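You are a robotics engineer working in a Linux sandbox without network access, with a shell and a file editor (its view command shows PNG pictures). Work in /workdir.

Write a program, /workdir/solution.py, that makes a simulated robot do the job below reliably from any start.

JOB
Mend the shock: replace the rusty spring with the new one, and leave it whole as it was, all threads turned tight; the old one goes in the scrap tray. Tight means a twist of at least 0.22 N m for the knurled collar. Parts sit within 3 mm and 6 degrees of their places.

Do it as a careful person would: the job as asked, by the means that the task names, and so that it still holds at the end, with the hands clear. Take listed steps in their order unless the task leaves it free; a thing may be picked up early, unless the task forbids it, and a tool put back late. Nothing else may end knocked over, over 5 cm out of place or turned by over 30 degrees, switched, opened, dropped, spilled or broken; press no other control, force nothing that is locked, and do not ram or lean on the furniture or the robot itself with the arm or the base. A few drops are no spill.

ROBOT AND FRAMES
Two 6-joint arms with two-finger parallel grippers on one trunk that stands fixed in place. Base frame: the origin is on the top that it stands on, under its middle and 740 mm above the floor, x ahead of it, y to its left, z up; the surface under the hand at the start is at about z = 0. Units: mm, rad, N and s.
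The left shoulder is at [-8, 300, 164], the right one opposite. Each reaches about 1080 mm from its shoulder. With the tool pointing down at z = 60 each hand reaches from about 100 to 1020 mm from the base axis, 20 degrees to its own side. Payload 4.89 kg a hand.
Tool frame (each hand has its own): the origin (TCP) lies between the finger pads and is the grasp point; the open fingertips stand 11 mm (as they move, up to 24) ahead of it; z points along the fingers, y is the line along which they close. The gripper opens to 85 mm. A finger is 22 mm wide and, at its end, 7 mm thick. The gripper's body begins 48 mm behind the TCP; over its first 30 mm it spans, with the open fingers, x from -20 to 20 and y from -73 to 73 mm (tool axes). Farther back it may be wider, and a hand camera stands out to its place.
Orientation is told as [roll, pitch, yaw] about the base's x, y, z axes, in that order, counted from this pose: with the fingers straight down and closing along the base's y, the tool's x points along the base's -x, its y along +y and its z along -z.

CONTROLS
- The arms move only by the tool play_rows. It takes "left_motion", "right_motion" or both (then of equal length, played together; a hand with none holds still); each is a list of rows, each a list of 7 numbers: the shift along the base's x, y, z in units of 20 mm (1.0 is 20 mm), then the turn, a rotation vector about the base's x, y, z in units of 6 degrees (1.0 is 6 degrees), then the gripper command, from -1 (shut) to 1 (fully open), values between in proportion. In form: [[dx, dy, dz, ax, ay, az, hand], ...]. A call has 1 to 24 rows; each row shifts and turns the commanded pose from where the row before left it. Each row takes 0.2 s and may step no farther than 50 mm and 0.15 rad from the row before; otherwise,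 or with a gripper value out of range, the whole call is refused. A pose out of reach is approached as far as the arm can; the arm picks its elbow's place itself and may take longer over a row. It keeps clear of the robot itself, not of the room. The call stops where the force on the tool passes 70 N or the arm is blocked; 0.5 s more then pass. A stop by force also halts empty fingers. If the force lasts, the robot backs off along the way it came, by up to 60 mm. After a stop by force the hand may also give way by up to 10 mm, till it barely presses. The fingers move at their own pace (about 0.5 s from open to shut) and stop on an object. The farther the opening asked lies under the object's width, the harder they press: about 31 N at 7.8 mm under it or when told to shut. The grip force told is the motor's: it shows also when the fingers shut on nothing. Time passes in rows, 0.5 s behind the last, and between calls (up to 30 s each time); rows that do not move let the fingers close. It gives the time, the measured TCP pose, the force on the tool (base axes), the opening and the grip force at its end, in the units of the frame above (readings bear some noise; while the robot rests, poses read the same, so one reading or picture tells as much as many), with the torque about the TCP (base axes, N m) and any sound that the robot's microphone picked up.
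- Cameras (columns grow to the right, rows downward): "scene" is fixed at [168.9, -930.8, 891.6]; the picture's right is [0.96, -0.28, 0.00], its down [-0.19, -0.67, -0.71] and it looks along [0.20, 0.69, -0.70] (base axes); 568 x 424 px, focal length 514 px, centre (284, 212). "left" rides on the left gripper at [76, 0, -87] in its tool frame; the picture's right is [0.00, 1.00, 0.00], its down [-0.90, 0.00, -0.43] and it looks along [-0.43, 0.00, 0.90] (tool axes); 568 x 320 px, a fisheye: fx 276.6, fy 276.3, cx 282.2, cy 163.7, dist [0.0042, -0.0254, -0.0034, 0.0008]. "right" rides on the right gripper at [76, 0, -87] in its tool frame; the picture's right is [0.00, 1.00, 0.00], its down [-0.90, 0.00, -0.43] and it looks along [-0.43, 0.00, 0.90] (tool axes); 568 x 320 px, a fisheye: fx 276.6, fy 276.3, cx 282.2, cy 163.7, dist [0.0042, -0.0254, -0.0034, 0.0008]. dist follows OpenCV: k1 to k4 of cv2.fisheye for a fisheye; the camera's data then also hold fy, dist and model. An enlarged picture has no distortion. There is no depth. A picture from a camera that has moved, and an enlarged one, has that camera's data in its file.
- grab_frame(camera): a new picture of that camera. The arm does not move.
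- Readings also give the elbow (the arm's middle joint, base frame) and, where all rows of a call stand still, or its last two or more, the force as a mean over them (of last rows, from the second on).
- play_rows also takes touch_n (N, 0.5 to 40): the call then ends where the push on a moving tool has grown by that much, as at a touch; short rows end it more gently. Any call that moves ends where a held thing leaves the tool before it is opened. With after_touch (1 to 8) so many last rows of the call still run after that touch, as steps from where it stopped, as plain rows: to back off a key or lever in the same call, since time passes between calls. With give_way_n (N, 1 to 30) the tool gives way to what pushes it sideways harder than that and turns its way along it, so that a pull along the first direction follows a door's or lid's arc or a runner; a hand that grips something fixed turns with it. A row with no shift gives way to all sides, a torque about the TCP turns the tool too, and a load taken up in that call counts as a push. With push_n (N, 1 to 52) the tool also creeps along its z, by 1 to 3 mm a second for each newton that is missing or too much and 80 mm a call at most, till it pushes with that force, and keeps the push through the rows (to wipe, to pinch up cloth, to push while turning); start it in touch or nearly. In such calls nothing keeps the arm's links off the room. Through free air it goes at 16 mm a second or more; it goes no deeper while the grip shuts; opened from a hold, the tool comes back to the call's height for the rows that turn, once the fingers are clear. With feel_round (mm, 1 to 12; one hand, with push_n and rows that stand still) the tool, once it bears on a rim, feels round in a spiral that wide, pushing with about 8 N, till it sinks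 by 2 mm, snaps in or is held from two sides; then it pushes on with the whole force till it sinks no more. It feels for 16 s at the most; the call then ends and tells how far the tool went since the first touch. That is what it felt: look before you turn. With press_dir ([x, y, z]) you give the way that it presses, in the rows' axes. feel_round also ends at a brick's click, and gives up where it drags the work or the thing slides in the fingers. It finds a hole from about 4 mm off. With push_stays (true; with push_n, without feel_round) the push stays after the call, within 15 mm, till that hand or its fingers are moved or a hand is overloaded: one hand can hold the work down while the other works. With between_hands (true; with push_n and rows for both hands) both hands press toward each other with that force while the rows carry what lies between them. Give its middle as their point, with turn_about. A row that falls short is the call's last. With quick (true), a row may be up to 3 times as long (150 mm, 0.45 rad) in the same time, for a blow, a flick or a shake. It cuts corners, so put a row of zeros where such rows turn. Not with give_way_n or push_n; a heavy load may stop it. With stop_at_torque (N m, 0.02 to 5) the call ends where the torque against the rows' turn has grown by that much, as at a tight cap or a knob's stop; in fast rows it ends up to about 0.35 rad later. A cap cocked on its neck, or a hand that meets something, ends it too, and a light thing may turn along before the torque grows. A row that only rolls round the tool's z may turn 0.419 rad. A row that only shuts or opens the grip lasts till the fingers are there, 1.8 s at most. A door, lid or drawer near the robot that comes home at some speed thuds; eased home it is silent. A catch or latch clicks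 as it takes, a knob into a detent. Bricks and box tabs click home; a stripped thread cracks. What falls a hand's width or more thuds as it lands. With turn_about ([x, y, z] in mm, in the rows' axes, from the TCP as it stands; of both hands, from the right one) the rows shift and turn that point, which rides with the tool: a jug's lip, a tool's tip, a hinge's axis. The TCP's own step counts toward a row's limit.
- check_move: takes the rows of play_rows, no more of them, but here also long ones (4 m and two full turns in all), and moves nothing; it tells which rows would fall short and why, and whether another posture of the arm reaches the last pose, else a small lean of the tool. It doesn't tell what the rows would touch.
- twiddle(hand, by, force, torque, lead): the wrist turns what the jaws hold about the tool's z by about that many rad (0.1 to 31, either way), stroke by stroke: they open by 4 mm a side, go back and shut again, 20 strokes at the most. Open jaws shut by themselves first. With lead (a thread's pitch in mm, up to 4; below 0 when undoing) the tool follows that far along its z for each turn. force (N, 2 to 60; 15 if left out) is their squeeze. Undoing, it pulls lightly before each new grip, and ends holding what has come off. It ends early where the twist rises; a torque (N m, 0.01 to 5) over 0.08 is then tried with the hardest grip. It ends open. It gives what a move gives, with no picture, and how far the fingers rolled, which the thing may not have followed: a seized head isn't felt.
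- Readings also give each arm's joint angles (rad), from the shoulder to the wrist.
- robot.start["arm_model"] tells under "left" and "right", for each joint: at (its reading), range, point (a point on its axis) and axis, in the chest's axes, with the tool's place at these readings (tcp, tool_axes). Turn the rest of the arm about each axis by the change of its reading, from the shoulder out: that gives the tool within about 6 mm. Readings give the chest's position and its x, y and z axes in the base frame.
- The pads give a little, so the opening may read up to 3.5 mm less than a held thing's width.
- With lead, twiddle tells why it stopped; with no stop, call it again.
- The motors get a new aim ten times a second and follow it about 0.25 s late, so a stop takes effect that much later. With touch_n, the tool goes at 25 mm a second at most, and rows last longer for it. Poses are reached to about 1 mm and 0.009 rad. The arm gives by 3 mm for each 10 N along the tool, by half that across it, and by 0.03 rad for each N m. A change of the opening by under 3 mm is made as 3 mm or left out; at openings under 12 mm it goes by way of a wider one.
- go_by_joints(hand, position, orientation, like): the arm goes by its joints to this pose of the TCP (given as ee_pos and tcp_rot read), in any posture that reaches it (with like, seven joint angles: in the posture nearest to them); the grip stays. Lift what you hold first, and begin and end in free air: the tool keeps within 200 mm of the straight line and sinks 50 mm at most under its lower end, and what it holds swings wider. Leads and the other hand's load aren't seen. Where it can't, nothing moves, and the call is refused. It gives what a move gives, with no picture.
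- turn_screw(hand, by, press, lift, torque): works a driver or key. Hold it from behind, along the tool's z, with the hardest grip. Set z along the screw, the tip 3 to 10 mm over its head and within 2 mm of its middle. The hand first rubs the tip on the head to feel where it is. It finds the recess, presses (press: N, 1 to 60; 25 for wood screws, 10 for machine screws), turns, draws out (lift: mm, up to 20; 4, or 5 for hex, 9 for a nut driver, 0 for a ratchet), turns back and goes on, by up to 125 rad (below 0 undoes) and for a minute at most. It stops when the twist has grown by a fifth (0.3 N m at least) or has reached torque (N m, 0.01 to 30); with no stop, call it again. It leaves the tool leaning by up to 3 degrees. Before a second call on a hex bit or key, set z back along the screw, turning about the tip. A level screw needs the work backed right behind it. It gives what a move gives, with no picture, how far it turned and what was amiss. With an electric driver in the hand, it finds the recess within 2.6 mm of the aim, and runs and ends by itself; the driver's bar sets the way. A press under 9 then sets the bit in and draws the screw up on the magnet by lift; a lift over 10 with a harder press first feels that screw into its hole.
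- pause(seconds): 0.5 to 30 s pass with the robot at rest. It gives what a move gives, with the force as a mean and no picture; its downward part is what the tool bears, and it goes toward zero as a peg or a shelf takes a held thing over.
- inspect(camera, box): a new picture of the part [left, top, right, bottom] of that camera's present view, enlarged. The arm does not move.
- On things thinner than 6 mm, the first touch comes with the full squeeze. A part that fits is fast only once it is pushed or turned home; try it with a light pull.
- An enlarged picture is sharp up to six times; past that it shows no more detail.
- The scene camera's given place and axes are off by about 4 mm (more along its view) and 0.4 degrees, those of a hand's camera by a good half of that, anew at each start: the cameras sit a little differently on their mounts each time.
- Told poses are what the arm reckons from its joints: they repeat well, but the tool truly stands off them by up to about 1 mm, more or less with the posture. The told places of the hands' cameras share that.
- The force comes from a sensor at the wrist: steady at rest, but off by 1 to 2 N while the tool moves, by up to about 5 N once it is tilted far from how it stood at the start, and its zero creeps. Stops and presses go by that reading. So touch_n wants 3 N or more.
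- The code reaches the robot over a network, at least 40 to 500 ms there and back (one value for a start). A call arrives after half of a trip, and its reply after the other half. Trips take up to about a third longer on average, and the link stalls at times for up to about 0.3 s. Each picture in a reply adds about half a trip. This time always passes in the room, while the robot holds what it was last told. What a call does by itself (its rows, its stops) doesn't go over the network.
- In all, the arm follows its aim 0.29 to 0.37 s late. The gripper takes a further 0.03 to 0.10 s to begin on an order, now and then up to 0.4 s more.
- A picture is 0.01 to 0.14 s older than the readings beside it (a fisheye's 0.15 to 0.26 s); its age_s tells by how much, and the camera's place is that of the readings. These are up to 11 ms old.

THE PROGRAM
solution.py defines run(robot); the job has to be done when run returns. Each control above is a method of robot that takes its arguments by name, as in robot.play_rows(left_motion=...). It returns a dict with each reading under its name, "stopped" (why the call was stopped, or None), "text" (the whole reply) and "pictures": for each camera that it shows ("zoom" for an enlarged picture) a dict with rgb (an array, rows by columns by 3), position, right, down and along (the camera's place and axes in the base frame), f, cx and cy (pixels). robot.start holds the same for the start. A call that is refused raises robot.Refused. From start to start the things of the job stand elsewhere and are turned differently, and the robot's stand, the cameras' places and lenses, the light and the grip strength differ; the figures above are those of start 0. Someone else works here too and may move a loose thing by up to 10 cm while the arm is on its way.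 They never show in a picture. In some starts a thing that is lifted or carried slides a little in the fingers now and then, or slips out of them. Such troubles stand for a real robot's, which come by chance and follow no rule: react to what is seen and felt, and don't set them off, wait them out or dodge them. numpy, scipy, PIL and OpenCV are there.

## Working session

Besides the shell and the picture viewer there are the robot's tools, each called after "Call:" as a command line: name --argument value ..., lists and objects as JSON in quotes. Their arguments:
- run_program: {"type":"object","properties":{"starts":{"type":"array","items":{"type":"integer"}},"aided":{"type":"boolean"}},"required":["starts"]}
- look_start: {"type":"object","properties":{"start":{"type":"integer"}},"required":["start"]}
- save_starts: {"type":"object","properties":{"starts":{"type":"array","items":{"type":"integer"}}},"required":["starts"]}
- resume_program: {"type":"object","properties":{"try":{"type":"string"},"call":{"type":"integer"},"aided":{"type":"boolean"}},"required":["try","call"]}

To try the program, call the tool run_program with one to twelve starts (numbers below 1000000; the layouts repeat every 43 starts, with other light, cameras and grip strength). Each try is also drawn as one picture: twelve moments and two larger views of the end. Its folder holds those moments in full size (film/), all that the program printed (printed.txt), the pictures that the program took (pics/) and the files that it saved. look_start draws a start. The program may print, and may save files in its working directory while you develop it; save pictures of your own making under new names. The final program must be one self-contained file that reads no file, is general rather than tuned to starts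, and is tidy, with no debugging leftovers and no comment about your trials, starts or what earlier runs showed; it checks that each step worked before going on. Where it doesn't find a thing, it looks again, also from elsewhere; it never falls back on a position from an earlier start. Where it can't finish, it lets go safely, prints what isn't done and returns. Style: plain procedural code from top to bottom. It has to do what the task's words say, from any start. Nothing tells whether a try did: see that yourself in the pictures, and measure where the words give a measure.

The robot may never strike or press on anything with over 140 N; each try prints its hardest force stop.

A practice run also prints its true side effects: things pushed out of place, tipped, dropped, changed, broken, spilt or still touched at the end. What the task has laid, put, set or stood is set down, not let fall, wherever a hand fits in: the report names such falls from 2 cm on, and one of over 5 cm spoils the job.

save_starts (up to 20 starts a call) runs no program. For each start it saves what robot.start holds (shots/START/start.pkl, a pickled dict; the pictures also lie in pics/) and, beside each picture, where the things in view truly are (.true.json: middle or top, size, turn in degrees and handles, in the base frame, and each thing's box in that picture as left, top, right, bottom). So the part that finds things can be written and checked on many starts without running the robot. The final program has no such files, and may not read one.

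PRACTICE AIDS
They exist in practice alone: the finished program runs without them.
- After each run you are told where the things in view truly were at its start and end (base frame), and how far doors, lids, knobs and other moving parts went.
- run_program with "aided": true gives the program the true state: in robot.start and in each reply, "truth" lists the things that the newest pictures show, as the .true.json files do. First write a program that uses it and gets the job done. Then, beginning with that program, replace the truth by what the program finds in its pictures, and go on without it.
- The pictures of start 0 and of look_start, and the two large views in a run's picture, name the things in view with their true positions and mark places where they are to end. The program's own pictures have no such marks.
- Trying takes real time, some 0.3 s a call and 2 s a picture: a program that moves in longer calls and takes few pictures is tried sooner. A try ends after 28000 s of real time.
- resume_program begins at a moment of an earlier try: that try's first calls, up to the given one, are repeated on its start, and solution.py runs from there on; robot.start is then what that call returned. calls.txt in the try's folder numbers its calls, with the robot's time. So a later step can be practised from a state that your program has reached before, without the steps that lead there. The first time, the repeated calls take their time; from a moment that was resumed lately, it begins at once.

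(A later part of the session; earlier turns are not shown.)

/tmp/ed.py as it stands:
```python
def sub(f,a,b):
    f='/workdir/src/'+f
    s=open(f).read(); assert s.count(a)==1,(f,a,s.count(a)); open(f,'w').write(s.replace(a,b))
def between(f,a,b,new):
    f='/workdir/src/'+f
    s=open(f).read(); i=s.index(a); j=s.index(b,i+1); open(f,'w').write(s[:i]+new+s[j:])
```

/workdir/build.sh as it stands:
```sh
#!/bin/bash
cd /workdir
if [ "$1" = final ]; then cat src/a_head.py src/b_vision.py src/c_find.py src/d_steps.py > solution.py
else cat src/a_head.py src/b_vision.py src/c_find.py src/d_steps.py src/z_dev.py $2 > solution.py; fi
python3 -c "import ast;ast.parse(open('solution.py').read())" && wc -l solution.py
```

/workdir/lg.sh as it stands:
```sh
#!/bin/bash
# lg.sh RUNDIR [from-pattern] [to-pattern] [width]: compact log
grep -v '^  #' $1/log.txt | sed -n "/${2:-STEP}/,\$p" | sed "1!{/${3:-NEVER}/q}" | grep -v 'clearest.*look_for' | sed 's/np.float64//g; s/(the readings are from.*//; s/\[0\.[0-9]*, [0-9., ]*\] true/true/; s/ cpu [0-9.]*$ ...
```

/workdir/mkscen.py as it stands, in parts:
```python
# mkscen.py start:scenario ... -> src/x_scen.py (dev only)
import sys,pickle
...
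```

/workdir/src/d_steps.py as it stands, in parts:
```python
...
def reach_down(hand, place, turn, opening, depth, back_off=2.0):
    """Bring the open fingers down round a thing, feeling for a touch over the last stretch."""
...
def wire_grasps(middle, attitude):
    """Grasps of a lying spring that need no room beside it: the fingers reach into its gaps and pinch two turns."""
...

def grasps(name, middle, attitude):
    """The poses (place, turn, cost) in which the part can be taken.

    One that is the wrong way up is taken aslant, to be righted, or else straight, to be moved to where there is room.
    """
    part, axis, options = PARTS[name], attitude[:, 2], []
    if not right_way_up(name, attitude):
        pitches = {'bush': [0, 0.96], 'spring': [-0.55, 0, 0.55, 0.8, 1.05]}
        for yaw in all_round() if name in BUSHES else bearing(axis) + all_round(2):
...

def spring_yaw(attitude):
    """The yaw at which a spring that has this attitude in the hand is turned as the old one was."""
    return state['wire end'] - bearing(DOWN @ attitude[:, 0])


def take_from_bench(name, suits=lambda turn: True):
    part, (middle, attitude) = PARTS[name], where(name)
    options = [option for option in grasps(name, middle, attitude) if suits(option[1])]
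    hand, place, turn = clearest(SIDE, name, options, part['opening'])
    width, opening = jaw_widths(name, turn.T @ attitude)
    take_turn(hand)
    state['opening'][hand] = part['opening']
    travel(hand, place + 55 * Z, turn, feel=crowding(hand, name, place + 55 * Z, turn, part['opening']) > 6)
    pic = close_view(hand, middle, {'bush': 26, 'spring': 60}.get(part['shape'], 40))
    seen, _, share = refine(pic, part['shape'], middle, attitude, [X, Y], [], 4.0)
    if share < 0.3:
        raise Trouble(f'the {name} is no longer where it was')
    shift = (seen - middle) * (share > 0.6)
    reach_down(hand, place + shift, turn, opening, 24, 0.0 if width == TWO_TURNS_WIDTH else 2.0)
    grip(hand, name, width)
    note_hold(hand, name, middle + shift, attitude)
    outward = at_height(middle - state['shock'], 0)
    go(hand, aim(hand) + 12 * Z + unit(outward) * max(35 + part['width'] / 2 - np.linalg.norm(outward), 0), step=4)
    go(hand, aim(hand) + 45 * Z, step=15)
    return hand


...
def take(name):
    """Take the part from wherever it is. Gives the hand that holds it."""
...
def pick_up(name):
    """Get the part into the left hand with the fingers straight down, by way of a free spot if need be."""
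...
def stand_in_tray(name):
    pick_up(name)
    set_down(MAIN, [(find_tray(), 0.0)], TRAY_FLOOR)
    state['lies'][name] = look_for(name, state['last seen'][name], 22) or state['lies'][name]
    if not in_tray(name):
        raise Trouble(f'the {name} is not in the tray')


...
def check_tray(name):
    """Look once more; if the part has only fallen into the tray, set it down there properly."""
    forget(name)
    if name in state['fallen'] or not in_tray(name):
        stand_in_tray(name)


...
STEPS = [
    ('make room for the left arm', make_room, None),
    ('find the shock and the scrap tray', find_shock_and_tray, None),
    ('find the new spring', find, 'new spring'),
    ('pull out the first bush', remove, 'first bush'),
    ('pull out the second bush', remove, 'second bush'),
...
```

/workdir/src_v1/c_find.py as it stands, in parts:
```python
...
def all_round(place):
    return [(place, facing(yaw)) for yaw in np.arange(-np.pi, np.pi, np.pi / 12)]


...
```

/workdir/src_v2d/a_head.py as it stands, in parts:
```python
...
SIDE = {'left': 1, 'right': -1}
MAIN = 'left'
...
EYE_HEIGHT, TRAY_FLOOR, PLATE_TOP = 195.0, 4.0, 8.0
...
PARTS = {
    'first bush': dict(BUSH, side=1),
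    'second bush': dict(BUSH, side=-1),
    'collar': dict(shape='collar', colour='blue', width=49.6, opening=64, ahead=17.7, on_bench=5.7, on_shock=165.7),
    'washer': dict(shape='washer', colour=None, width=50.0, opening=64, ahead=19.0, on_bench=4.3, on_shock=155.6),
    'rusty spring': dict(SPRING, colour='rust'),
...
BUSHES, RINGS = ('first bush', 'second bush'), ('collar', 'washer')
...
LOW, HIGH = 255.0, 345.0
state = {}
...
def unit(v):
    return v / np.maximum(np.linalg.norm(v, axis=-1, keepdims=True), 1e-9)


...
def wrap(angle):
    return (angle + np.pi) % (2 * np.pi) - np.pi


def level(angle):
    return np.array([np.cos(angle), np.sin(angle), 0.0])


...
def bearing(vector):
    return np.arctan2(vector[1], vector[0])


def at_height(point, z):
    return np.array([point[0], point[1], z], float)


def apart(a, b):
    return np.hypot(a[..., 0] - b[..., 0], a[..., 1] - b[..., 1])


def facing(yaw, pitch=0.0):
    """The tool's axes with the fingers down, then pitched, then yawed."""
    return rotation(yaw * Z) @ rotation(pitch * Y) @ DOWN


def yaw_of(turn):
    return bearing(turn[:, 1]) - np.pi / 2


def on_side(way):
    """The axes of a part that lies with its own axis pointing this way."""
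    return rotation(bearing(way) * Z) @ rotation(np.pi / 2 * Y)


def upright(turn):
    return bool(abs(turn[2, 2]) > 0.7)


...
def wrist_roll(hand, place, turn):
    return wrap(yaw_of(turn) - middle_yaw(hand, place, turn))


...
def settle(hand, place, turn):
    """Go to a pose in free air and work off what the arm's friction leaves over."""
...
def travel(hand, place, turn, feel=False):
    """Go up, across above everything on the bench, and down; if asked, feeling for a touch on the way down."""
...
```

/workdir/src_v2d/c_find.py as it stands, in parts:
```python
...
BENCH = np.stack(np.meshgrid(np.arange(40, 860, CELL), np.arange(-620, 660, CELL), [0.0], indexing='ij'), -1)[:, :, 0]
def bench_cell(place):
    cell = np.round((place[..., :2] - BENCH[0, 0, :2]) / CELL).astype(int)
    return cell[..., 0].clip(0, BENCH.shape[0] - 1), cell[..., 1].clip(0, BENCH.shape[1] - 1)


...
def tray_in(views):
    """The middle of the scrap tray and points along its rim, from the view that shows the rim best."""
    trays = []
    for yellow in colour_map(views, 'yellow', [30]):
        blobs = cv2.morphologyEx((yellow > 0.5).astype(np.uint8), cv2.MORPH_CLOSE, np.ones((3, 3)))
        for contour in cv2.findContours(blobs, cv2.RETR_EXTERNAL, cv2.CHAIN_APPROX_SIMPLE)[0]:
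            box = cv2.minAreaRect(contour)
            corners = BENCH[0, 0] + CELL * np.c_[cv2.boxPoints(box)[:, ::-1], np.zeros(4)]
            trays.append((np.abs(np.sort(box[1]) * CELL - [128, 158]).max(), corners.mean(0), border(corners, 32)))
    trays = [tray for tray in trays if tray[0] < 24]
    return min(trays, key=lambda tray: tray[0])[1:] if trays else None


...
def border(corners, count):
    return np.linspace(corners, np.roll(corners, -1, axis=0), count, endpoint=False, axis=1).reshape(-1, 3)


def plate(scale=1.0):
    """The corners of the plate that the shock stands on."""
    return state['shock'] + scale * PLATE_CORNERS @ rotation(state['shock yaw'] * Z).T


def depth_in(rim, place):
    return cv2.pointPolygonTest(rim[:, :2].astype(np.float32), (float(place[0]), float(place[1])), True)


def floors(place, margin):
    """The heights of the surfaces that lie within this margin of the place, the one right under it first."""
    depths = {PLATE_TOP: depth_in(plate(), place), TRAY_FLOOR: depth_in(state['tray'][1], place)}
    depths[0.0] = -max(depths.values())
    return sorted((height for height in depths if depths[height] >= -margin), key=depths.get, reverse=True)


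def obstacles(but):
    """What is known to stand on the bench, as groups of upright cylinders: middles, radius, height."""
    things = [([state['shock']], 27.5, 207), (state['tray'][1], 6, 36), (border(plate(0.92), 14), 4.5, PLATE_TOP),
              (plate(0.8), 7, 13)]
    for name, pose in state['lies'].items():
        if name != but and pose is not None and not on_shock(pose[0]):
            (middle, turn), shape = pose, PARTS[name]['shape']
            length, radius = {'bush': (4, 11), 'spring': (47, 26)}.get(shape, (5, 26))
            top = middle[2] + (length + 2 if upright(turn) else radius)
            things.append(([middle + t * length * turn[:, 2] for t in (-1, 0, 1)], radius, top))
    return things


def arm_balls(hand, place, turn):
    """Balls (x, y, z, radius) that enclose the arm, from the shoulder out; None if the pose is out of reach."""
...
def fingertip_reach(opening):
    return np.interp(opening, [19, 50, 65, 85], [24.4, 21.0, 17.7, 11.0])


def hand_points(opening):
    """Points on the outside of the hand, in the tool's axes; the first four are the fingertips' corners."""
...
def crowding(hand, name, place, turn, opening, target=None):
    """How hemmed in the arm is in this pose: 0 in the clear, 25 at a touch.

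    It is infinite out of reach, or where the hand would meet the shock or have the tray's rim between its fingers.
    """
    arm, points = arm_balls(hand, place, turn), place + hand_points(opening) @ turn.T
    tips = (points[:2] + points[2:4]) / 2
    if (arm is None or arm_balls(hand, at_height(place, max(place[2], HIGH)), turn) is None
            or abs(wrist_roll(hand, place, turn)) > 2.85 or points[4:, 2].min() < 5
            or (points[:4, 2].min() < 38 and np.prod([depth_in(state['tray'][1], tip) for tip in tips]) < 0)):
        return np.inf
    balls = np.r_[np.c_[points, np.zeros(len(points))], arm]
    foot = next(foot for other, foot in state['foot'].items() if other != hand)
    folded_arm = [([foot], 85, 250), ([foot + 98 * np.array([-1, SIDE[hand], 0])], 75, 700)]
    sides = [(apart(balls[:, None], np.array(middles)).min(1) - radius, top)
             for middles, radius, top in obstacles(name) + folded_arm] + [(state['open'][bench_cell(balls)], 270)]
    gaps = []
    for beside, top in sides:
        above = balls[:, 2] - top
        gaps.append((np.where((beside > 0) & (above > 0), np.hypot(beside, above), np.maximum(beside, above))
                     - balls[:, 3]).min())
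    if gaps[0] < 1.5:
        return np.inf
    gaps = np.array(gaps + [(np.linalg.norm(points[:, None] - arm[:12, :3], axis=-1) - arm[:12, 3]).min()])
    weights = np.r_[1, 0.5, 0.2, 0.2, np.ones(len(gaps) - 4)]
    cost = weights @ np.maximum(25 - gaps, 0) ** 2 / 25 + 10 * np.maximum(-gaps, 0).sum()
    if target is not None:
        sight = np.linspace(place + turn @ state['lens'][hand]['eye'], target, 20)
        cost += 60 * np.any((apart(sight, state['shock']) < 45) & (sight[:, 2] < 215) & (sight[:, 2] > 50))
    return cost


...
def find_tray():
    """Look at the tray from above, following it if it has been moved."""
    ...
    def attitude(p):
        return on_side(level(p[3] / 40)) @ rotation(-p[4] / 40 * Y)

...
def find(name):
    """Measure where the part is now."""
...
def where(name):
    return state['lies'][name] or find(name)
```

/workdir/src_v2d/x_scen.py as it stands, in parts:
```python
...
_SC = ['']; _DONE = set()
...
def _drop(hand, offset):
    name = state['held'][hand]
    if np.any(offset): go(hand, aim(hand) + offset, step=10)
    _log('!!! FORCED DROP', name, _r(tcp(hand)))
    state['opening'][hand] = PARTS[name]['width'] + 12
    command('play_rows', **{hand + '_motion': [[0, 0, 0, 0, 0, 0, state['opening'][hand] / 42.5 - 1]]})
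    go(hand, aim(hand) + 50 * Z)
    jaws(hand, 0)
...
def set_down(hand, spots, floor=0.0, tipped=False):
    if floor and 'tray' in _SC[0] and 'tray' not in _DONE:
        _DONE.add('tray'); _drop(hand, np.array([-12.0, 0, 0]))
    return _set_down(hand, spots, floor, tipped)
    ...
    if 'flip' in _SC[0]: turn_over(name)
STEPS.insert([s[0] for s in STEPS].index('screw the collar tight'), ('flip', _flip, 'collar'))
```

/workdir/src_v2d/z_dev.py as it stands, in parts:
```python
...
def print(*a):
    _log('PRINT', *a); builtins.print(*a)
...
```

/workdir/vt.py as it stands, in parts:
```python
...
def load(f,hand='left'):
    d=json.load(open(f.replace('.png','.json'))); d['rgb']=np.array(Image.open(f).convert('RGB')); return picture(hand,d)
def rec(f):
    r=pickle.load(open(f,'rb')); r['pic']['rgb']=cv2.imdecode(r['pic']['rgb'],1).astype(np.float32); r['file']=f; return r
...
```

View /tmp/m.png

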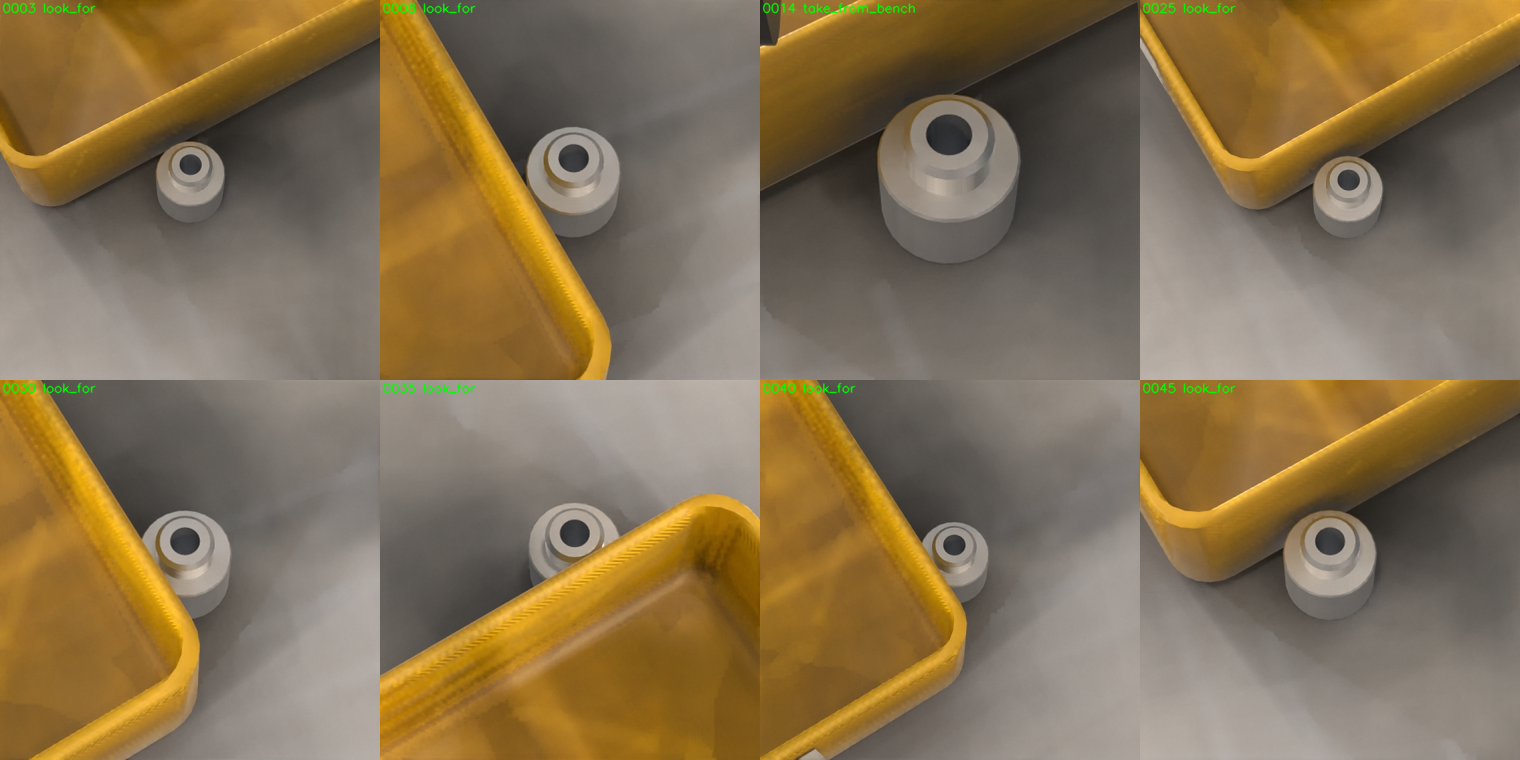

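```bash
cd /workdir && sed 's/np.float64//g; s/first bush/b1/g; s/\[0\.[0-9]*, [0-9., ]*\] true/true/; s/ cpu.*//' runs/041_start7/log.txt | grep -B14 -A12 -m1 'held thing left' | cut -c1-230; ./lg.sh runs/041_start7 | grep -E 'clearest|tray_in|PRINT' | cut -c1-130
```

```text
  #111 inspect left
* fit_resting look_for b1 [405.1, 116.6, 7.5] ax [0.0, 0.0, 1.0] ph 0 0.87 true [([404.0, 116.0, 11.0], 41.0, 180), ([206.0, -84.0, 10.0], -150.0, 90)]
  #112 808.8 l [402.8, 117.3, 254.5] [0.0, 0.001, 1.047] F [-0.4, 0.3, -0.3] Tz -0.01 w 85.3 0.1 
  #113 811.6 l [434.9, 213.2, 344.6] [0.0, -0.002, -0.185] F [0.6, -0.5, 0.1] Tz -0.02 w 85.3 0.1 
  #114 grab_frame left
* tray_in [421.5, 204.6, 0.0] true [([419.0, 205.0, 18.0], -93.0, 0)]
* clearest b1 left [405.1, 116.6, 25.5] yaw 90 pitch 0.00 crowd 68 from take_from_bench
  #115 815.7 l [403.8, 116.2, 254.9] [0.0, 0.0, 1.571] F [0.1, 0.6, 0.3] Tz 0.0 w 36.0 0.0 
  #116 818.0 l [403.9, 116.4, 80.8] [0.0, 0.002, 1.569] F [0.4, -0.4, 0.1] Tz 0.01 w 36.0 0.0 
  #117 inspect left
* precheck [-0.2, -0.4, 0.0] [0.84]
  #118 819.8 l [403.3, 115.5, 80.8] [-0.002, 0.002, 1.569] F [0.4, -0.1, -0.2] Tz 0.02 w 36.0 0.1 
  #119 821.1 l [403.5, 115.3, 74.4] [0.0, 0.002, 1.569] F [0.4, -0.6, 0.5] Tz 0.02 w 36.0 0.0 
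  #120 822.2 l [406.4, 115.2, 55.9] [-0.018, -0.002, 1.569] F [4.3, 0.7, 15.2] Tz -0.01 w 37.7 3.5 
  #121 824.4 l [406.1, 115.2, 54.9] [-0.019, 0.0, 1.567] F [-0.5, 0.5, 2.2] Tz 0.01 w 37.7 0.2 stopped in row 1 (left hand): the held thing left the tool; the commanded pose is now the measured one
PRINT Trying to push in the b1: the left hand was stopped: stopped in row 1 (left hand): the held thing left the tool; the commanded pose is now the measured one.
  #122 827.5 l [405.6, 115.6, 254.6] [-0.016, 0.002, 1.569] F [0.6, -0.1, 0.1] Tz -0.02 w 36.5 0.1 
* clearest b1 left [405.1, 116.6, 125.0] yaw -30 pitch 0.00 crowd 0 from look_for
  #123 831.9 l [403.9, 116.8, 254.2] [-0.002, 0.002, -0.522] F [0.7, 0.4, -0.3] Tz 0.02 w 85.3 0.0 
  #124 834.0 l [404.2, 116.5, 124.8] [-0.002, 0.004, -0.52] F [0.1, -0.2, -0.5] Tz 0.02 w 85.3 0.0 
  #125 inspect left
* fit_resting look_for b1 [404.8, 116.0, 7.5] ax [0.0, 0.0, 1.0] ph 0 0.79 true [([404.0, 116.0, 11.0], 41.0, 180), ([206.0, -84.0, 10.0], -150.0, 90)]
* clearest b1 left [404.8, 116.0, 125.0] yaw 59 pitch 0.00 crowd 0 from look_for
  #126 837.4 l [404.4, 116.7, 254.5] [-0.002, 0.0, -0.52] F [1.1, 0.0, 0.0] Tz -0.02 w 85.3 0.0 
  #127 839.3 l [404.6, 116.6, 254.2] [0.005, 0.002, 1.051] F [0.3, 0.0, -0.7] Tz 0.0 w 85.3 0.1 
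  #128 840.5 l [404.6, 116.6, 254.2] [0.005, 0.002, 1.051] F [0.5, 0.0, -0.6] Tz -0.02 w 85.3 0.0 
  #129 842.7 l [404.0, 116.3, 124.5] [0.007, 0.002, 1.05] F [0.8, 0.3, -0.1] Tz 0.01 w 85.3 0.1 
* tray_in [432,230,0] true [([430,230,18],-90,0)]
* clearest b1 left [407.6,137.4,25.5] yaw 59 pitch 0.00 crowd 30 from take_from_bench
PRINT Trying to push in the b1: the fingers met something on their way down.
* tray_in [444,222,0] true [([444,222,18],-88,0)]
* clearest b1 left [409.9,131.9,25.5] yaw -240 pitch 0.00 crowd 12 from take_from_bench
PRINT Trying to push in the b1: the fingers met something on their way down.
* tray_in [436,214,0] true [([434,215,18],-91,0)]
* clearest b1 left [407.3,122.2,25.5] yaw -59 pitch 0.00 crowd 18 from take_from_bench
PRINT Trying to push in the b1: the fingers met something on their way down.
* tray_in [421.5,204.6,0] true [([419,205,18],-93,0)]
* clearest b1 left [405.1,116.6,25.5] yaw 90 pitch 0.00 crowd 68 from take_from_bench
PRINT Trying to push in the b1: the left hand was stopped: stopped in row 1 (left hand): the held thing left the tool; the command
* tray_in [416.6,205.2,0] true [([415,205,18],-94,0)]
* clearest b1 left [403.8,114.3,25.5] yaw -120 pitch 0.00 crowd 49 from take_from_bench
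PRINT Trying to push in the b1: the left hand was stopped: stopped in row 1 (left hand): the held thing left the tool; the command
* tray_in [432.6,197.4,0] true [([432,197,18],-93,0)]
* clearest b1 left [409.2,106.6,25.5] yaw 59 pitch 0.00 crowd 12 from take_from_bench
PRINT Trying to push in the b1: the fingers met something on their way down.
* tray_in [448,190,0] true [([448,189,18],-91,0)]
* clearest b1 left [411,99.7,25.5] yaw -240 pitch 0.00 crowd 12 from take_from_bench
PRINT Trying to push in the b1: the fingers met something on their way down.
* tray_in [440,184,0] true [([438,183,18],-92,0)]
* clearest b1 right [396.7,100.1,25.5] yaw -225 pitch 0.96 crowd 34 from take_from_bench
PRINT Trying to push in the b1: the fingers met something on their way down.
PRINT Not done: push in the b1; push in the b2; squeeze the bushes home; see that the rusty spring is still in the tray.
```

```bash
cd /workdir && cat /tmp/d.py | cut -c1-200; cat vt.py | cut -c1-160 | head -40; grep -n "depth_in\|state\['tray'\]" src/[a-d]_*.py | cut -c1-170
```

```text
exec(open('vt.py').read())
cases=(('runs/029_start17','new spring',(596,-58.6,25.4),on_side(np.array([-.992,.127,0]))),
 ('runs/029_start19','first bush',(354,178.1,13.2),DOWN),
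 ('runs/029_start22','first bush',(756,407.2,9.3),on_side(np.array([.265,.964,0]))),
 ('runs/029_start20','rusty spring',(397.5,243,29.6),on_side(Y)),
 ('runs/027_start20','new spring',None,None),
 ('runs/027_start18','rusty spring',(382,262,29),on_side(Y)))
for run,name,mid,att in cases:
    r=rec(sorted(glob.glob(run+'/view_*'))[-1] if '027_start18' not in run else run+'/view_0172.pkl')
    state.update(pickle.load(open(run+'/maps.pkl','rb'))); state.update(r['state']);  state['failed']=[]
    if mid is None:
        r=rec(run+'/view_0313.pkl'); state.update(r['state']); tr={t['name']:t for t in r['truth']}; mid=tr[name]['centre']; att=on_side(level(np.radians(tr[name]['yaw']+90)))
    mid=np.array(mid,float); state['lies'][name]=mid,att
    print(run,'shock',state['shock'].round(),'tray',state['tray'][0].round(),'depth',round(depth_in(state['tray'][1],mid),1),'open',state['open'][bench_cell(mid)])
    L=sorted((round(crowding(h,name,p,t,PARTS[name]['opening'])),h[0],round(np.degrees(yaw_of(t))),round(float(np.arcsin(t[2,0])),2)) for h in SIDE for p,t,_ in grasps(name,mid,att) if np.isfinite(cro
    print('  ',L[:6])
import pickle, glob, sys
exec(open('src/a_head.py').read()+open('src/b_vision.py').read()+open('src/c_find.py').read()+open('src/d_steps.py').read())
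import json
from PIL import Image
state['mount']={'left':np.zeros(3),'right':np.zeros(3)}
def load(f,hand='left'):
    d=json.load(open(f.replace('.png','.json'))); d['rgb']=np.array(Image.open(f).convert('RGB')); return picture(hand,d)
def rec(f):
    r=pickle.load(open(f,'rb')); r['pic']['rgb']=cv2.imdecode(r['pic']['rgb'],1).astype(np.float32); r['file']=f; return r
def draw(pic,shape,place,turn,im=None,col=(0,255,0)):
    im=pic['rgb'].astype(np.uint8).copy() if im is None else im
    for u in outline(pic,shape,place,turn)[1]: cv2.circle(im,(int(u[0]*8),int(u[1]*8)),8,col,-1,cv2.LINE_AA,3)
    return im
def sheet(ims,out='/tmp/m.png',cols=4,w=400,labels=None):
    T=[]
    for i,im in enumerate(ims):
        t=cv2.resize(np.ascontiguousarray(np.asarray(im).astype(np.uint8)[::-1,::-1]),(w,w),interpolation=cv2.INTER_AREA)
        if labels: cv2.putText(t,labels[i],(2,12),0,0.42,(0,255,0),1,cv2.LINE_AA)
        T.append(t)
    while len(T)%cols: T.append(np.zeros_like(T[0]))
    Image.fromarray(np.vstack([np.hstack(T[i:i+cols]) for i in range(0,len(T),cols)])).save(out)
src/c_find.py:65:    known = [(state['shock'], 110), (state['tray'][0], 135), (state['last seen']['new spring'], 90)]
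src/c_find.py:115:def depth_in(rim, place):
src/c_find.py:121:    depths = {PLATE_TOP: depth_in(plate(), place), TRAY_FLOOR: depth_in(state['tray'][1], place)}
src/c_find.py:128:    things = [([state['shock']], 27.5, 207), (state['tray'][1], 6, 36), (border(plate(0.92), 14), 4.5, PLATE_TOP),
src/c_find.py:181:            or (points[:4, 2].min() < 38 and np.prod([depth_in(state['tray'][1], tip) for tip in tips]) < 0)):
src/c_find.py:223:    room = np.min([state['open'] - 40, state['bare'] + 12, apart(BENCH, state['tray'][0]) - 60,
src/c_find.py:290:        travel(hand, at_height(state['tray'][0], HIGH), facing(middle_yaw(hand, state['tray'][0])))
src/c_find.py:294:            tray = tray_in(state['views']) or state['tray']
src/c_find.py:295:        elif apart(tray[0], state['tray'][0]) < 25:
src/c_find.py:296:            state['tray'] = tray
src/c_find.py:298:        state['tray'] = tray
src/d_steps.py:310:    if depth_in(state['tray'][1], where(name)[0]) > -60:
src/d_steps.py:334:    state['tray'] = tray_in(state['views'])
src/d_steps.py:335:    if state['tray'] is None:
src/d_steps.py:362:    return (depth_in(state['tray'][1], place) > 16 and place[2] < (60 if upright(turn) else 36)
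```

```bash
cd /workdir && python3 - <<'E'
exec(open('/tmp/ed.py').read())
between('d_steps.py','def grasps(name, middle, attitude):','def spring_yaw(attitude):','''def top_grasps(name, target, yaw, cost):
    """Grasps of a part that is the right way up: straight down, or leaning away from what is in the way."""
    part, options = PARTS[name], []
    tip = fingertip_reach(part['width'])
    for pitch in (0.0, 0.3, -0.3, 0.55, -0.55):
        turn = facing(yaw, pitch)
        place = target + (part['ahead'] - tip + 4 * abs(np.sin(pitch))) * Z - turn @ [-7 * np.sign(pitch), 0, tip]
        options.append((place, turn, cost + (12 + 15 * abs(pitch) if pitch else 0)))
    return options


def bush_grasps(name, middle, attitude):
    """A lying bush is taken across or end to end, and a standing one aslant, to be laid flat.

    One that rests against something is taken with the edge of the pads, to be moved to where there is room.
    """
    axis = attitude[:, 2]
    if upright(attitude):
        yaws, above = all_round(), middle + (18 if axis[2] > 0 else 12.3) * Z
        options = [(above + 14 * level(yaw), facing(yaw, 0.96), 0.0) for yaw in yaws]
    else:
        yaws, above = bearing(axis) + all_round(4), middle + PARTS[name]['ahead'] * Z
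        options = [option for yaw, (shift, cost) in zip(yaws, [(-5.5, 0), (2.8, 20)] * 2)
                   for option in top_grasps(name, middle + shift * axis, yaw, cost)]
    return options + [(above + aside * level(yaw), facing(yaw), 35.0) for yaw in yaws for aside in (7, -7)]


def grasps(name, middle, attitude):
    """The poses (place, turn, cost) in which the part can be taken.

    One that is the wrong way up is taken aslant, to be righted, or else straight, to be moved to where there is room.
    """
    spring, axis, options = PARTS[name]['shape'] == 'spring', attitude[:, 2], []
    if name in BUSHES:
        return bush_grasps(name, middle, attitude)
    if upright(attitude):
        for yaw in all_round():
            roll = wrist_roll(MAIN, state['shock'], facing(spring_yaw(facing(yaw).T @ attitude)))
            cost = 60 * abs(facing(yaw)[:, 1] @ axis) + 12 * (name == 'new spring' and abs(roll) > 2.6)
            options += top_grasps(name, middle, yaw, cost)
        return options
    for yaw in bearing(axis) + all_round(2):
        for pitch in (-0.55, 0, 0.55, 0.8, 1.05) if spring else (-0.55, 0, 1.0):
            turn = facing(yaw, pitch)
            if spring:
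                place = middle + 20 * axis * np.sign(pitch * axis @ level(yaw)) - 12 * turn[:, 2]
            else:
                place = middle - turn @ [np.sign(pitch) * 6, 0, 18]
            options.append((place, turn, 10 * abs(pitch - 0.8) + 35 * (pitch == 0)))
    return options + (wire_grasps(middle, attitude) if spring and abs(axis[2]) < 0.12 else [])


''')
sub('d_steps.py',"reach_down(hand, place + shift, turn, opening, 24, 0.0","reach_down(hand, place + shift, turn, opening, max(24, 62 - place[2]), 0.0")
between('c_find.py','def depth_in(rim, place):','def floors(','''def depth_in(corners, place):
    """How far the place lies inside the rectangle that has these corners; below 0 if it lies outside."""
    sides = corners[[1, 3]] - corners[0]
    return (np.linalg.norm(sides, axis=1) / 2 - np.abs((place - corners.mean(0)) @ unit(sides).T)).min(-1)


''')
sub('c_find.py',"corners.mean(0), border(corners, 32)))","corners.mean(0), corners))")
sub('c_find.py',"The middle of the scrap tray and points along its rim, from","The middle of the scrap tray and the corners of its rim, from")
sub('c_find.py','''    """What is known to stand on the bench, as groups of upright cylinders: middles, radius, height."""
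    things = [([state['shock']], 27.5, 207), (state['tray'][1], 6, 36), (border(plate(0.92), 14), 4.5, PLATE_TOP),
              (plate(0.8), 7, 13)]
''','''    """The shock, its plate and the loose parts, as groups of upright cylinders: middles, radius, height."""
    things = [([state['shock']], 27.5, 207), (border(plate(0.92), 14), 4.5, PLATE_TOP), (plate(0.8), 7, 13)]
''')
between('c_find.py','    It is infinite out of reach, or where the hand would meet','    gaps = []\n','''    It is infinite out of reach, or where the hand would meet the shock or reach across the tray's wall.
    """
    arm, points = arm_balls(hand, place, turn), place + hand_points(opening) @ turn.T
    if (arm is None or arm_balls(hand, at_height(place, max(place[2], HIGH)), turn) is None
            or abs(wrist_roll(hand, place, turn)) > 2.85 or points[4:, 2].min() < 5):
        return np.inf
    balls = np.r_[np.c_[points, np.zeros(len(points))], arm]
    foot = next(foot for other, foot in state['foot'].items() if other != hand)
    folded_arm = [([foot], 85, 250), ([foot + 98 * np.array([-1, SIDE[hand], 0])], 75, 700)]
    inside = depth_in(state['tray'][1], balls[:, :3])
    sides = [(np.sign(inside[:4].mean()) * inside - 6, 36)]
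    sides += [(apart(balls[:, None], np.array(middles)).min(1) - radius, top)
              for middles, radius, top in obstacles(name) + folded_arm] + [(state['open'][bench_cell(balls)], 270)]
''')
sub('c_find.py',"    if gaps[0] < 1.5:\n","    if gaps[0] < -12 or gaps[1] < 1.5:\n")
sub('c_find.py',"np.r_[1, 0.5, 0.2, 0.2,","np.r_[0.5, 1, 0.2, 0.2,")
sub('c_find.py',"""apart(BENCH, state['tray'][0]) - 60,
                   apart(BENCH, state['shock']) - 70], axis=0)""","""-depth_in(state['tray'][1], BENCH) - 6,
                   apart(BENCH, state['shock']) - 70], axis=0)""")
E
sed -n '/^def crowding/,/^def clearest/p' src/c_find.py
cat > /tmp/d2.py <<'E'
exec(open('vt.py').read())
run='runs/040_start7'
r=rec(run+'/view_0315.pkl'); state.update(pickle.load(open(run+'/maps.pkl','rb'))); state.update(r['state']); state['failed']=[]
state['tray']=(state['tray'][0],state['tray'][1][::32]); print(state['tray'])
name='first bush'
for mid,att in (((407.5,137.5,7.5),np.eye(3)),((407.5,142,7.5),np.eye(3)),((407.5,142,9.3),on_side(X)),((407.5,144,9.3),on_side(-Y)),((407.5,138,9.3),on_side(Y)),((407.5,140,9.3),on_side(level(.7))),((407.5,140,9.3),on_side(level(-.7))),((407.5,167,13.3),on_side(X)),((384,167,13.3),on_side(X)),((250,100,9.3),on_side(X)),((250,100,7.5),np.eye(3))):
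    mid=np.array(mid,float); state['lies'][name]=mid,att
    L=sorted((round(c+e),h[0],round(np.degrees(wrap(yaw_of(t)))),round(float(np.arcsin(t[2,0])),2),(p-mid).round().tolist()) for h in SIDE for p,t,e in grasps(name,mid,att) for c in [crowding(h,name,p,t,PARTS[name]['opening'])] if np.isfinite(c) and h=='left')
    print(mid,att[:,2].round(1),round(depth_in(state['tray'][1],mid),1),L[:3])
E
python3 /tmp/d2.py
```

```text
def crowding(hand, name, place, turn, opening, target=None):
    """How hemmed in the arm is in this pose: 0 in the clear, 25 at a touch.

    It is infinite out of reach, or where the hand would meet the shock or reach across the tray's wall.
    """
    arm, points = arm_balls(hand, place, turn), place + hand_points(opening) @ turn.T
    if (arm is None or arm_balls(hand, at_height(place, max(place[2], HIGH)), turn) is None
            or abs(wrist_roll(hand, place, turn)) > 2.85 or points[4:, 2].min() < 5):
        return np.inf
    balls = np.r_[np.c_[points, np.zeros(len(points))], arm]
    foot = next(foot for other, foot in state['foot'].items() if other != hand)
    folded_arm = [([foot], 85, 250), ([foot + 98 * np.array([-1, SIDE[hand], 0])], 75, 700)]
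    inside = depth_in(state['tray'][1], balls[:, :3])
    sides = [(np.sign(inside[:4].mean()) * inside - 6, 36)]
    sides += [(apart(balls[:, None], np.array(middles)).min(1) - radius, top)
              for middles, radius, top in obstacles(name) + folded_arm] + [(state['open'][bench_cell(balls)], 270)]
    gaps = []
    for beside, top in sides:
        above = balls[:, 2] - top
        gaps.append((np.where((beside > 0) & (above > 0), np.hypot(beside, above), np.maximum(beside, above))
                     - balls[:, 3]).min())
    if gaps[0] < -12 or gaps[1] < 1.5:
        return np.inf
    gaps = np.array(gaps + [(np.linalg.norm(points[:, None] - arm[:12, :3], axis=-1) - arm[:12, 3]).min()])
    weights = np.r_[0.5, 1, 0.2, 0.2, np.ones(len(gaps) - 4)]
    cost = weights @ np.maximum(25 - gaps, 0) ** 2 / 25 + 10 * np.maximum(-gaps, 0).sum()
    if target is not None:
        sight = np.linspace(place + turn @ state['lens'][hand]['eye'], target, 20)
        cost += 60 * np.any((apart(sight, state['shock']) < 45) & (sight[:, 2] < 215) & (sight[:, 2] > 50))
    return cost


def clearest(hands, name, options, opening, target=None):
(array([432., 230.,   0.]), array([[368., 152.,   0.],
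       [368., 308.,   0.],
       [496., 308.,   0.],
       [496., 152.,   0.]]))
[407.5 137.5   7.5] [0. 0. 1.] -14.5 [(43, 'l', 90, 0.0, [0.0, -7.0, 18.0]), (82, 'l', 75, 0.0, [-2.0, -7.0, 18.0]), (82, 'l', 105, 0.0, [2.0, -7.0, 18.0])]
[407.5 142.    7.5] [0. 0. 1.] -10.0 [(48, 'l', 90, 0.0, [0.0, -7.0, 18.0]), (112, 'l', 75, 0.0, [-2.0, -7.0, 18.0]), (112, 'l', 105, 0.0, [2.0, -7.0, 18.0])]
[407.5 142.    9.3] [1. 0. 0.] -10.0 [(48, 'l', 90, 0.0, [0.0, -7.0, 17.0]), (110, 'l', 90, 0.0, [3.0, 0.0, 17.0]), (125, 'l', 90, 0.3, [3.0, 1.0, 19.0])]
[407.5 144.    9.3] [ 0. -1.  0.] -8.0 [(70, 'l', 90, 0.0, [0.0, -7.0, 17.0]), (126, 'l', 90, 0.3, [0.0, 6.0, 19.0]), (258, 'l', -90, 0.0, [0.0, -7.0, 17.0])]
[407.5 138.    9.3] [0. 1. 0.] -14.0 [(10, 'l', 90, 0.0, [0.0, -6.0, 17.0]), (37, 'l', 90, 0.3, [0.0, -5.0, 19.0]), (44, 'l', 90, 0.0, [0.0, -7.0, 17.0])]
[407.5 140.    9.3] [0.8 0.6 0. ] -12.0 [(156, 'l', 40, 0.3, [-4.0, -3.0, 19.0]), (167, 'l', -140, -0.3, [-4.0, -3.0, 19.0]), (186, 'l', -50, 0.0, [5.0, -5.0, 17.0])]
[407.5 140.    9.3] [ 0.8 -0.6  0. ] -12.0 [(174, 'l', 50, 0.3, [2.0, -1.0, 19.0]), (181, 'l', 50, 0.0, [-5.0, -5.0, 17.0]), (204, 'l', -130, -0.55, [7.0, 3.0, 19.0])]
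[407.5 167.   13.3] [1. 0. 0.] 15.0 [(53, 'l', 90, 0.0, [0.0, 7.0, 17.0]), (57, 'l', 90, 0.0, [3.0, 0.0, 17.0]), (72, 'l', 90, -0.3, [3.0, -1.0, 19.0])]
[384.  167.   13.3] [1. 0. 0.] 15.0 [(149, 'l', 90, 0.0, [3.0, 0.0, 17.0]), (163, 'l', 90, -0.3, [3.0, -1.0, 19.0]), (168, 'l', -90, 0.3, [3.0, -1.0, 19.0])]
[250.  100.    9.3] [1. 0. 0.] -118.0 [(0, 'l', -180, 0.0, [-6.0, 0.0, 17.0]), (0, 'l', 0, 0.0, [-6.0, 0.0, 17.0]), (16, 'l', -180, -0.3, [-5.0, 0.0, 19.0])]
[250.  100.    7.5] [0. 0. 1.] -118.0 [(0, 'l', -120, 0.96, [-7.0, -12.0, 18.0]), (0, 'l', -15, 0.96, [14.0, -4.0, 18.0]), (0, 'l', 0, 0.96, [14.0, 0.0, 18.0])]
```

```bash
cd /workdir && python3 - <<'E'
exec(open('/tmp/ed.py').read())
between('d_steps.py',"    axis = attitude[:, 2]\n    if upright(attitude):\n        yaws, above",'def grasps(name, middle, attitude):','''    axis = attitude[:, 2]
    if upright(attitude):
        above = middle + (18 if axis[2] > 0 else 12.3) * Z
        options = [(above + 14 * level(yaw), facing(yaw, 0.96), 0.0) for yaw in all_round()]
    else:
        above = middle + PARTS[name]['ahead'] * Z
        options = [option for yaw, (shift, cost) in zip(bearing(axis) + all_round(4), [(-5.5, 0), (2.8, 20)] * 2)
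                   for option in top_grasps(name, middle + shift * axis, yaw, cost)]
    return options + [(above + aside * level(yaw), facing(yaw), 35 + 30 * abs(np.prod(axis @ facing(yaw)[:, :2])))
                      for yaw in all_round() for aside in (7, -7)]


''')
E
python3 /tmp/d2.py | tail -11 | cut -c1-150
python3 mkresume.py runs/040_start7 307 'push in the first bush' 'see that the rusty spring is still in the tray' "state['tray'] = state['tray'][0], state['tray'][1][::32]" && ./build.sh dev src/x_resume.py
```

```text
[407.5 137.5   7.5] [0. 0. 1.] -14.5 [(43, 'l', 90, 0.0, [0.0, -7.0, 18.0]), (82, 'l', 75, 0.0, [-2.0, -7.0, 18.0]), (82, 'l', 105, 0.0, [2.0, -7.0, 1
[407.5 142.    7.5] [0. 0. 1.] -10.0 [(48, 'l', 90, 0.0, [0.0, -7.0, 18.0]), (112, 'l', 75, 0.0, [-2.0, -7.0, 18.0]), (112, 'l', 105, 0.0, [2.0, -7.0,
[407.5 142.    9.3] [1. 0. 0.] -10.0 [(48, 'l', 90, 0.0, [0.0, -7.0, 17.0]), (110, 'l', 90, 0.0, [3.0, 0.0, 17.0]), (120, 'l', 75, 0.0, [-2.0, -7.0, 1
[407.5 144.    9.3] [ 0. -1.  0.] -8.0 [(70, 'l', 90, 0.0, [0.0, -7.0, 17.0]), (126, 'l', 90, 0.3, [0.0, 6.0, 19.0]), (142, 'l', 75, 0.0, [-2.0, -7.0,
[407.5 138.    9.3] [0. 1. 0.] -14.0 [(10, 'l', 90, 0.0, [0.0, -6.0, 17.0]), (37, 'l', 90, 0.3, [0.0, -5.0, 19.0]), (44, 'l', 90, 0.0, [0.0, -7.0, 17.
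[407.5 140.    9.3] [0.8 0.6 0. ] -12.0 [(60, 'l', 90, 0.0, [0.0, -7.0, 17.0]), (111, 'l', 105, 0.0, [2.0, -7.0, 17.0]), (114, 'l', 75, 0.0, [-2.0, -7
[407.5 140.    9.3] [ 0.8 -0.6  0. ] -12.0 [(60, 'l', 90, 0.0, [0.0, -7.0, 17.0]), (111, 'l', 75, 0.0, [-2.0, -7.0, 17.0]), (114, 'l', 105, 0.0, [2.0,
[407.5 167.   13.3] [1. 0. 0.] 15.0 [(53, 'l', 90, 0.0, [0.0, 7.0, 17.0]), (57, 'l', 90, 0.0, [3.0, 0.0, 17.0]), (69, 'l', 75, 0.0, [2.0, 7.0, 17.0])]
[384.  167.   13.3] [1. 0. 0.] 15.0 [(149, 'l', 90, 0.0, [3.0, 0.0, 17.0]), (158, 'l', 45, 0.0, [-5.0, -5.0, 17.0]), (163, 'l', 90, -0.3, [3.0, -1.0, 
[250.  100.    9.3] [1. 0. 0.] -118.0 [(0, 'l', -180, 0.0, [-6.0, 0.0, 17.0]), (0, 'l', 0, 0.0, [-6.0, 0.0, 17.0]), (16, 'l', -180, -0.3, [-5.0, 0.0, 
[250.  100.    7.5] [0. 0. 1.] -118.0 [(0, 'l', -120, 0.96, [-7.0, -12.0, 18.0]), (0, 'l', -15, 0.96, [14.0, -4.0, 18.0]), (0, 'l', 0, 0.96, [14.0, 0.
1029072
1816 solution.py
```

Call:
resume_program --try "040_start7" --call 307 --aided true

```text
start 7: the program ran to its end; ended at 906 s after 155 calls; force stops 0; side effects: none; picture: runs/042_start7/film.png
truly, at the start (base frame, mm): new spring middle [365.0, -274.0, 48.0], turned 94.0 degrees; nylon washer middle [350.0, -50.0, 155.0], turned -90.0 degrees; knurled collar middle [350.0, -50.0, 166.0], turned -90.0 degrees; eye bush middle [350.0, -39.0, 195.0], turned 90.0 degrees; eye bush middle [350.0, -61.0, 195.0], turned 90.0 degrees; rusty spring middle [350.0, -50.0, 104.0], turned -90.0 degrees; shock scrap top [430.0, 230.0, 4.0], turned -90.0 degrees; leaflet middle [677.0, -260.0, 133.0], turned -70.0 degrees; scrap tray middle [430.0, 230.0, 18.0], turned -90.0 degrees
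truly, at the end (base frame, mm): new spring middle [350.0, -50.0, 104.0], turned -119.0 degrees; nylon washer middle [350.0, -50.0, 155.0], turned -90.0 degrees; knurled collar middle [350.0, -50.0, 166.0], turned -153.0 degrees; eye bush middle [350.0, -39.0, 195.0], turned 0.0 degrees; eye bush middle [350.0, -61.0, 195.0], turned 0.0 degrees; rusty spring middle [431.0, 229.0, 52.0], turned -104.0 degrees; shock scrap top [430.0, 230.0, 4.0], turned -90.0 degrees
The shock is mended and the rusty spring is in the scrap tray.
```

```bash
cd /workdir && python3 - <<'E'
s=open('mkscen.py').read()
if 'wall' not in s:
    s=s.replace("STEPS.insert([s[0]", '''_lay_aside = lay_aside
def lay_aside(hand):
    p = _SC[0].split(',')
    if p[0] == 'wall' and 'wall' not in _DONE:
        _DONE.add('wall'); find_tray(); c = state['tray'][1]
        spot = np.array([c[:, 0].mean() + float(p[1]), c[:, 1].min() + float(p[2]), 40.0]); turn = facing(np.radians(float(p[3])))
        place = spot - turn @ state['in hand'][0] + 4 * Z
        travel(hand, place + 30 * Z, turn); settle(hand, place, turn)
        STEPS[4:] = [s for s in STEPS if s[0] == 'push in the first bush']
        _drop(hand, np.zeros(3))
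    return _lay_aside(hand)
def _check_tray(name):
    if 'V1' in _SC[0]:
        find(name); was = where(name)[0]; pick_up(name); mid = find_tray()
        spot = mid + 35 * Y * (-1 if was[1] > mid[1] else 1)
        set_down(MAIN, [(spot, 0.0)], TRAY_FLOOR)
    elif 'V2' in _SC[0]:
        find(name); lay_aside(take(name)); stand_in_tray(name)
    check_tray(name)
STEPS[-1] = (STEPS[-1][0], _check_tray, STEPS[-1][2])
STEPS.insert([s[0]''')
    open('mkscen.py','w').write(s)
E
python3 mkscen.py 20:tray+V1+new_spring,0,0,0 16:tray+V2+washer,0,0,0 1:wall,0,-11,0 2:wall,20,-12,45 4:wall,-20,-12,90 8:wall,10,-12,-90 9:wall,0,16,0 10:wall,-45,16,60 && ./build.sh dev src/x_scen.py
```

```text
1850 solution.py
```

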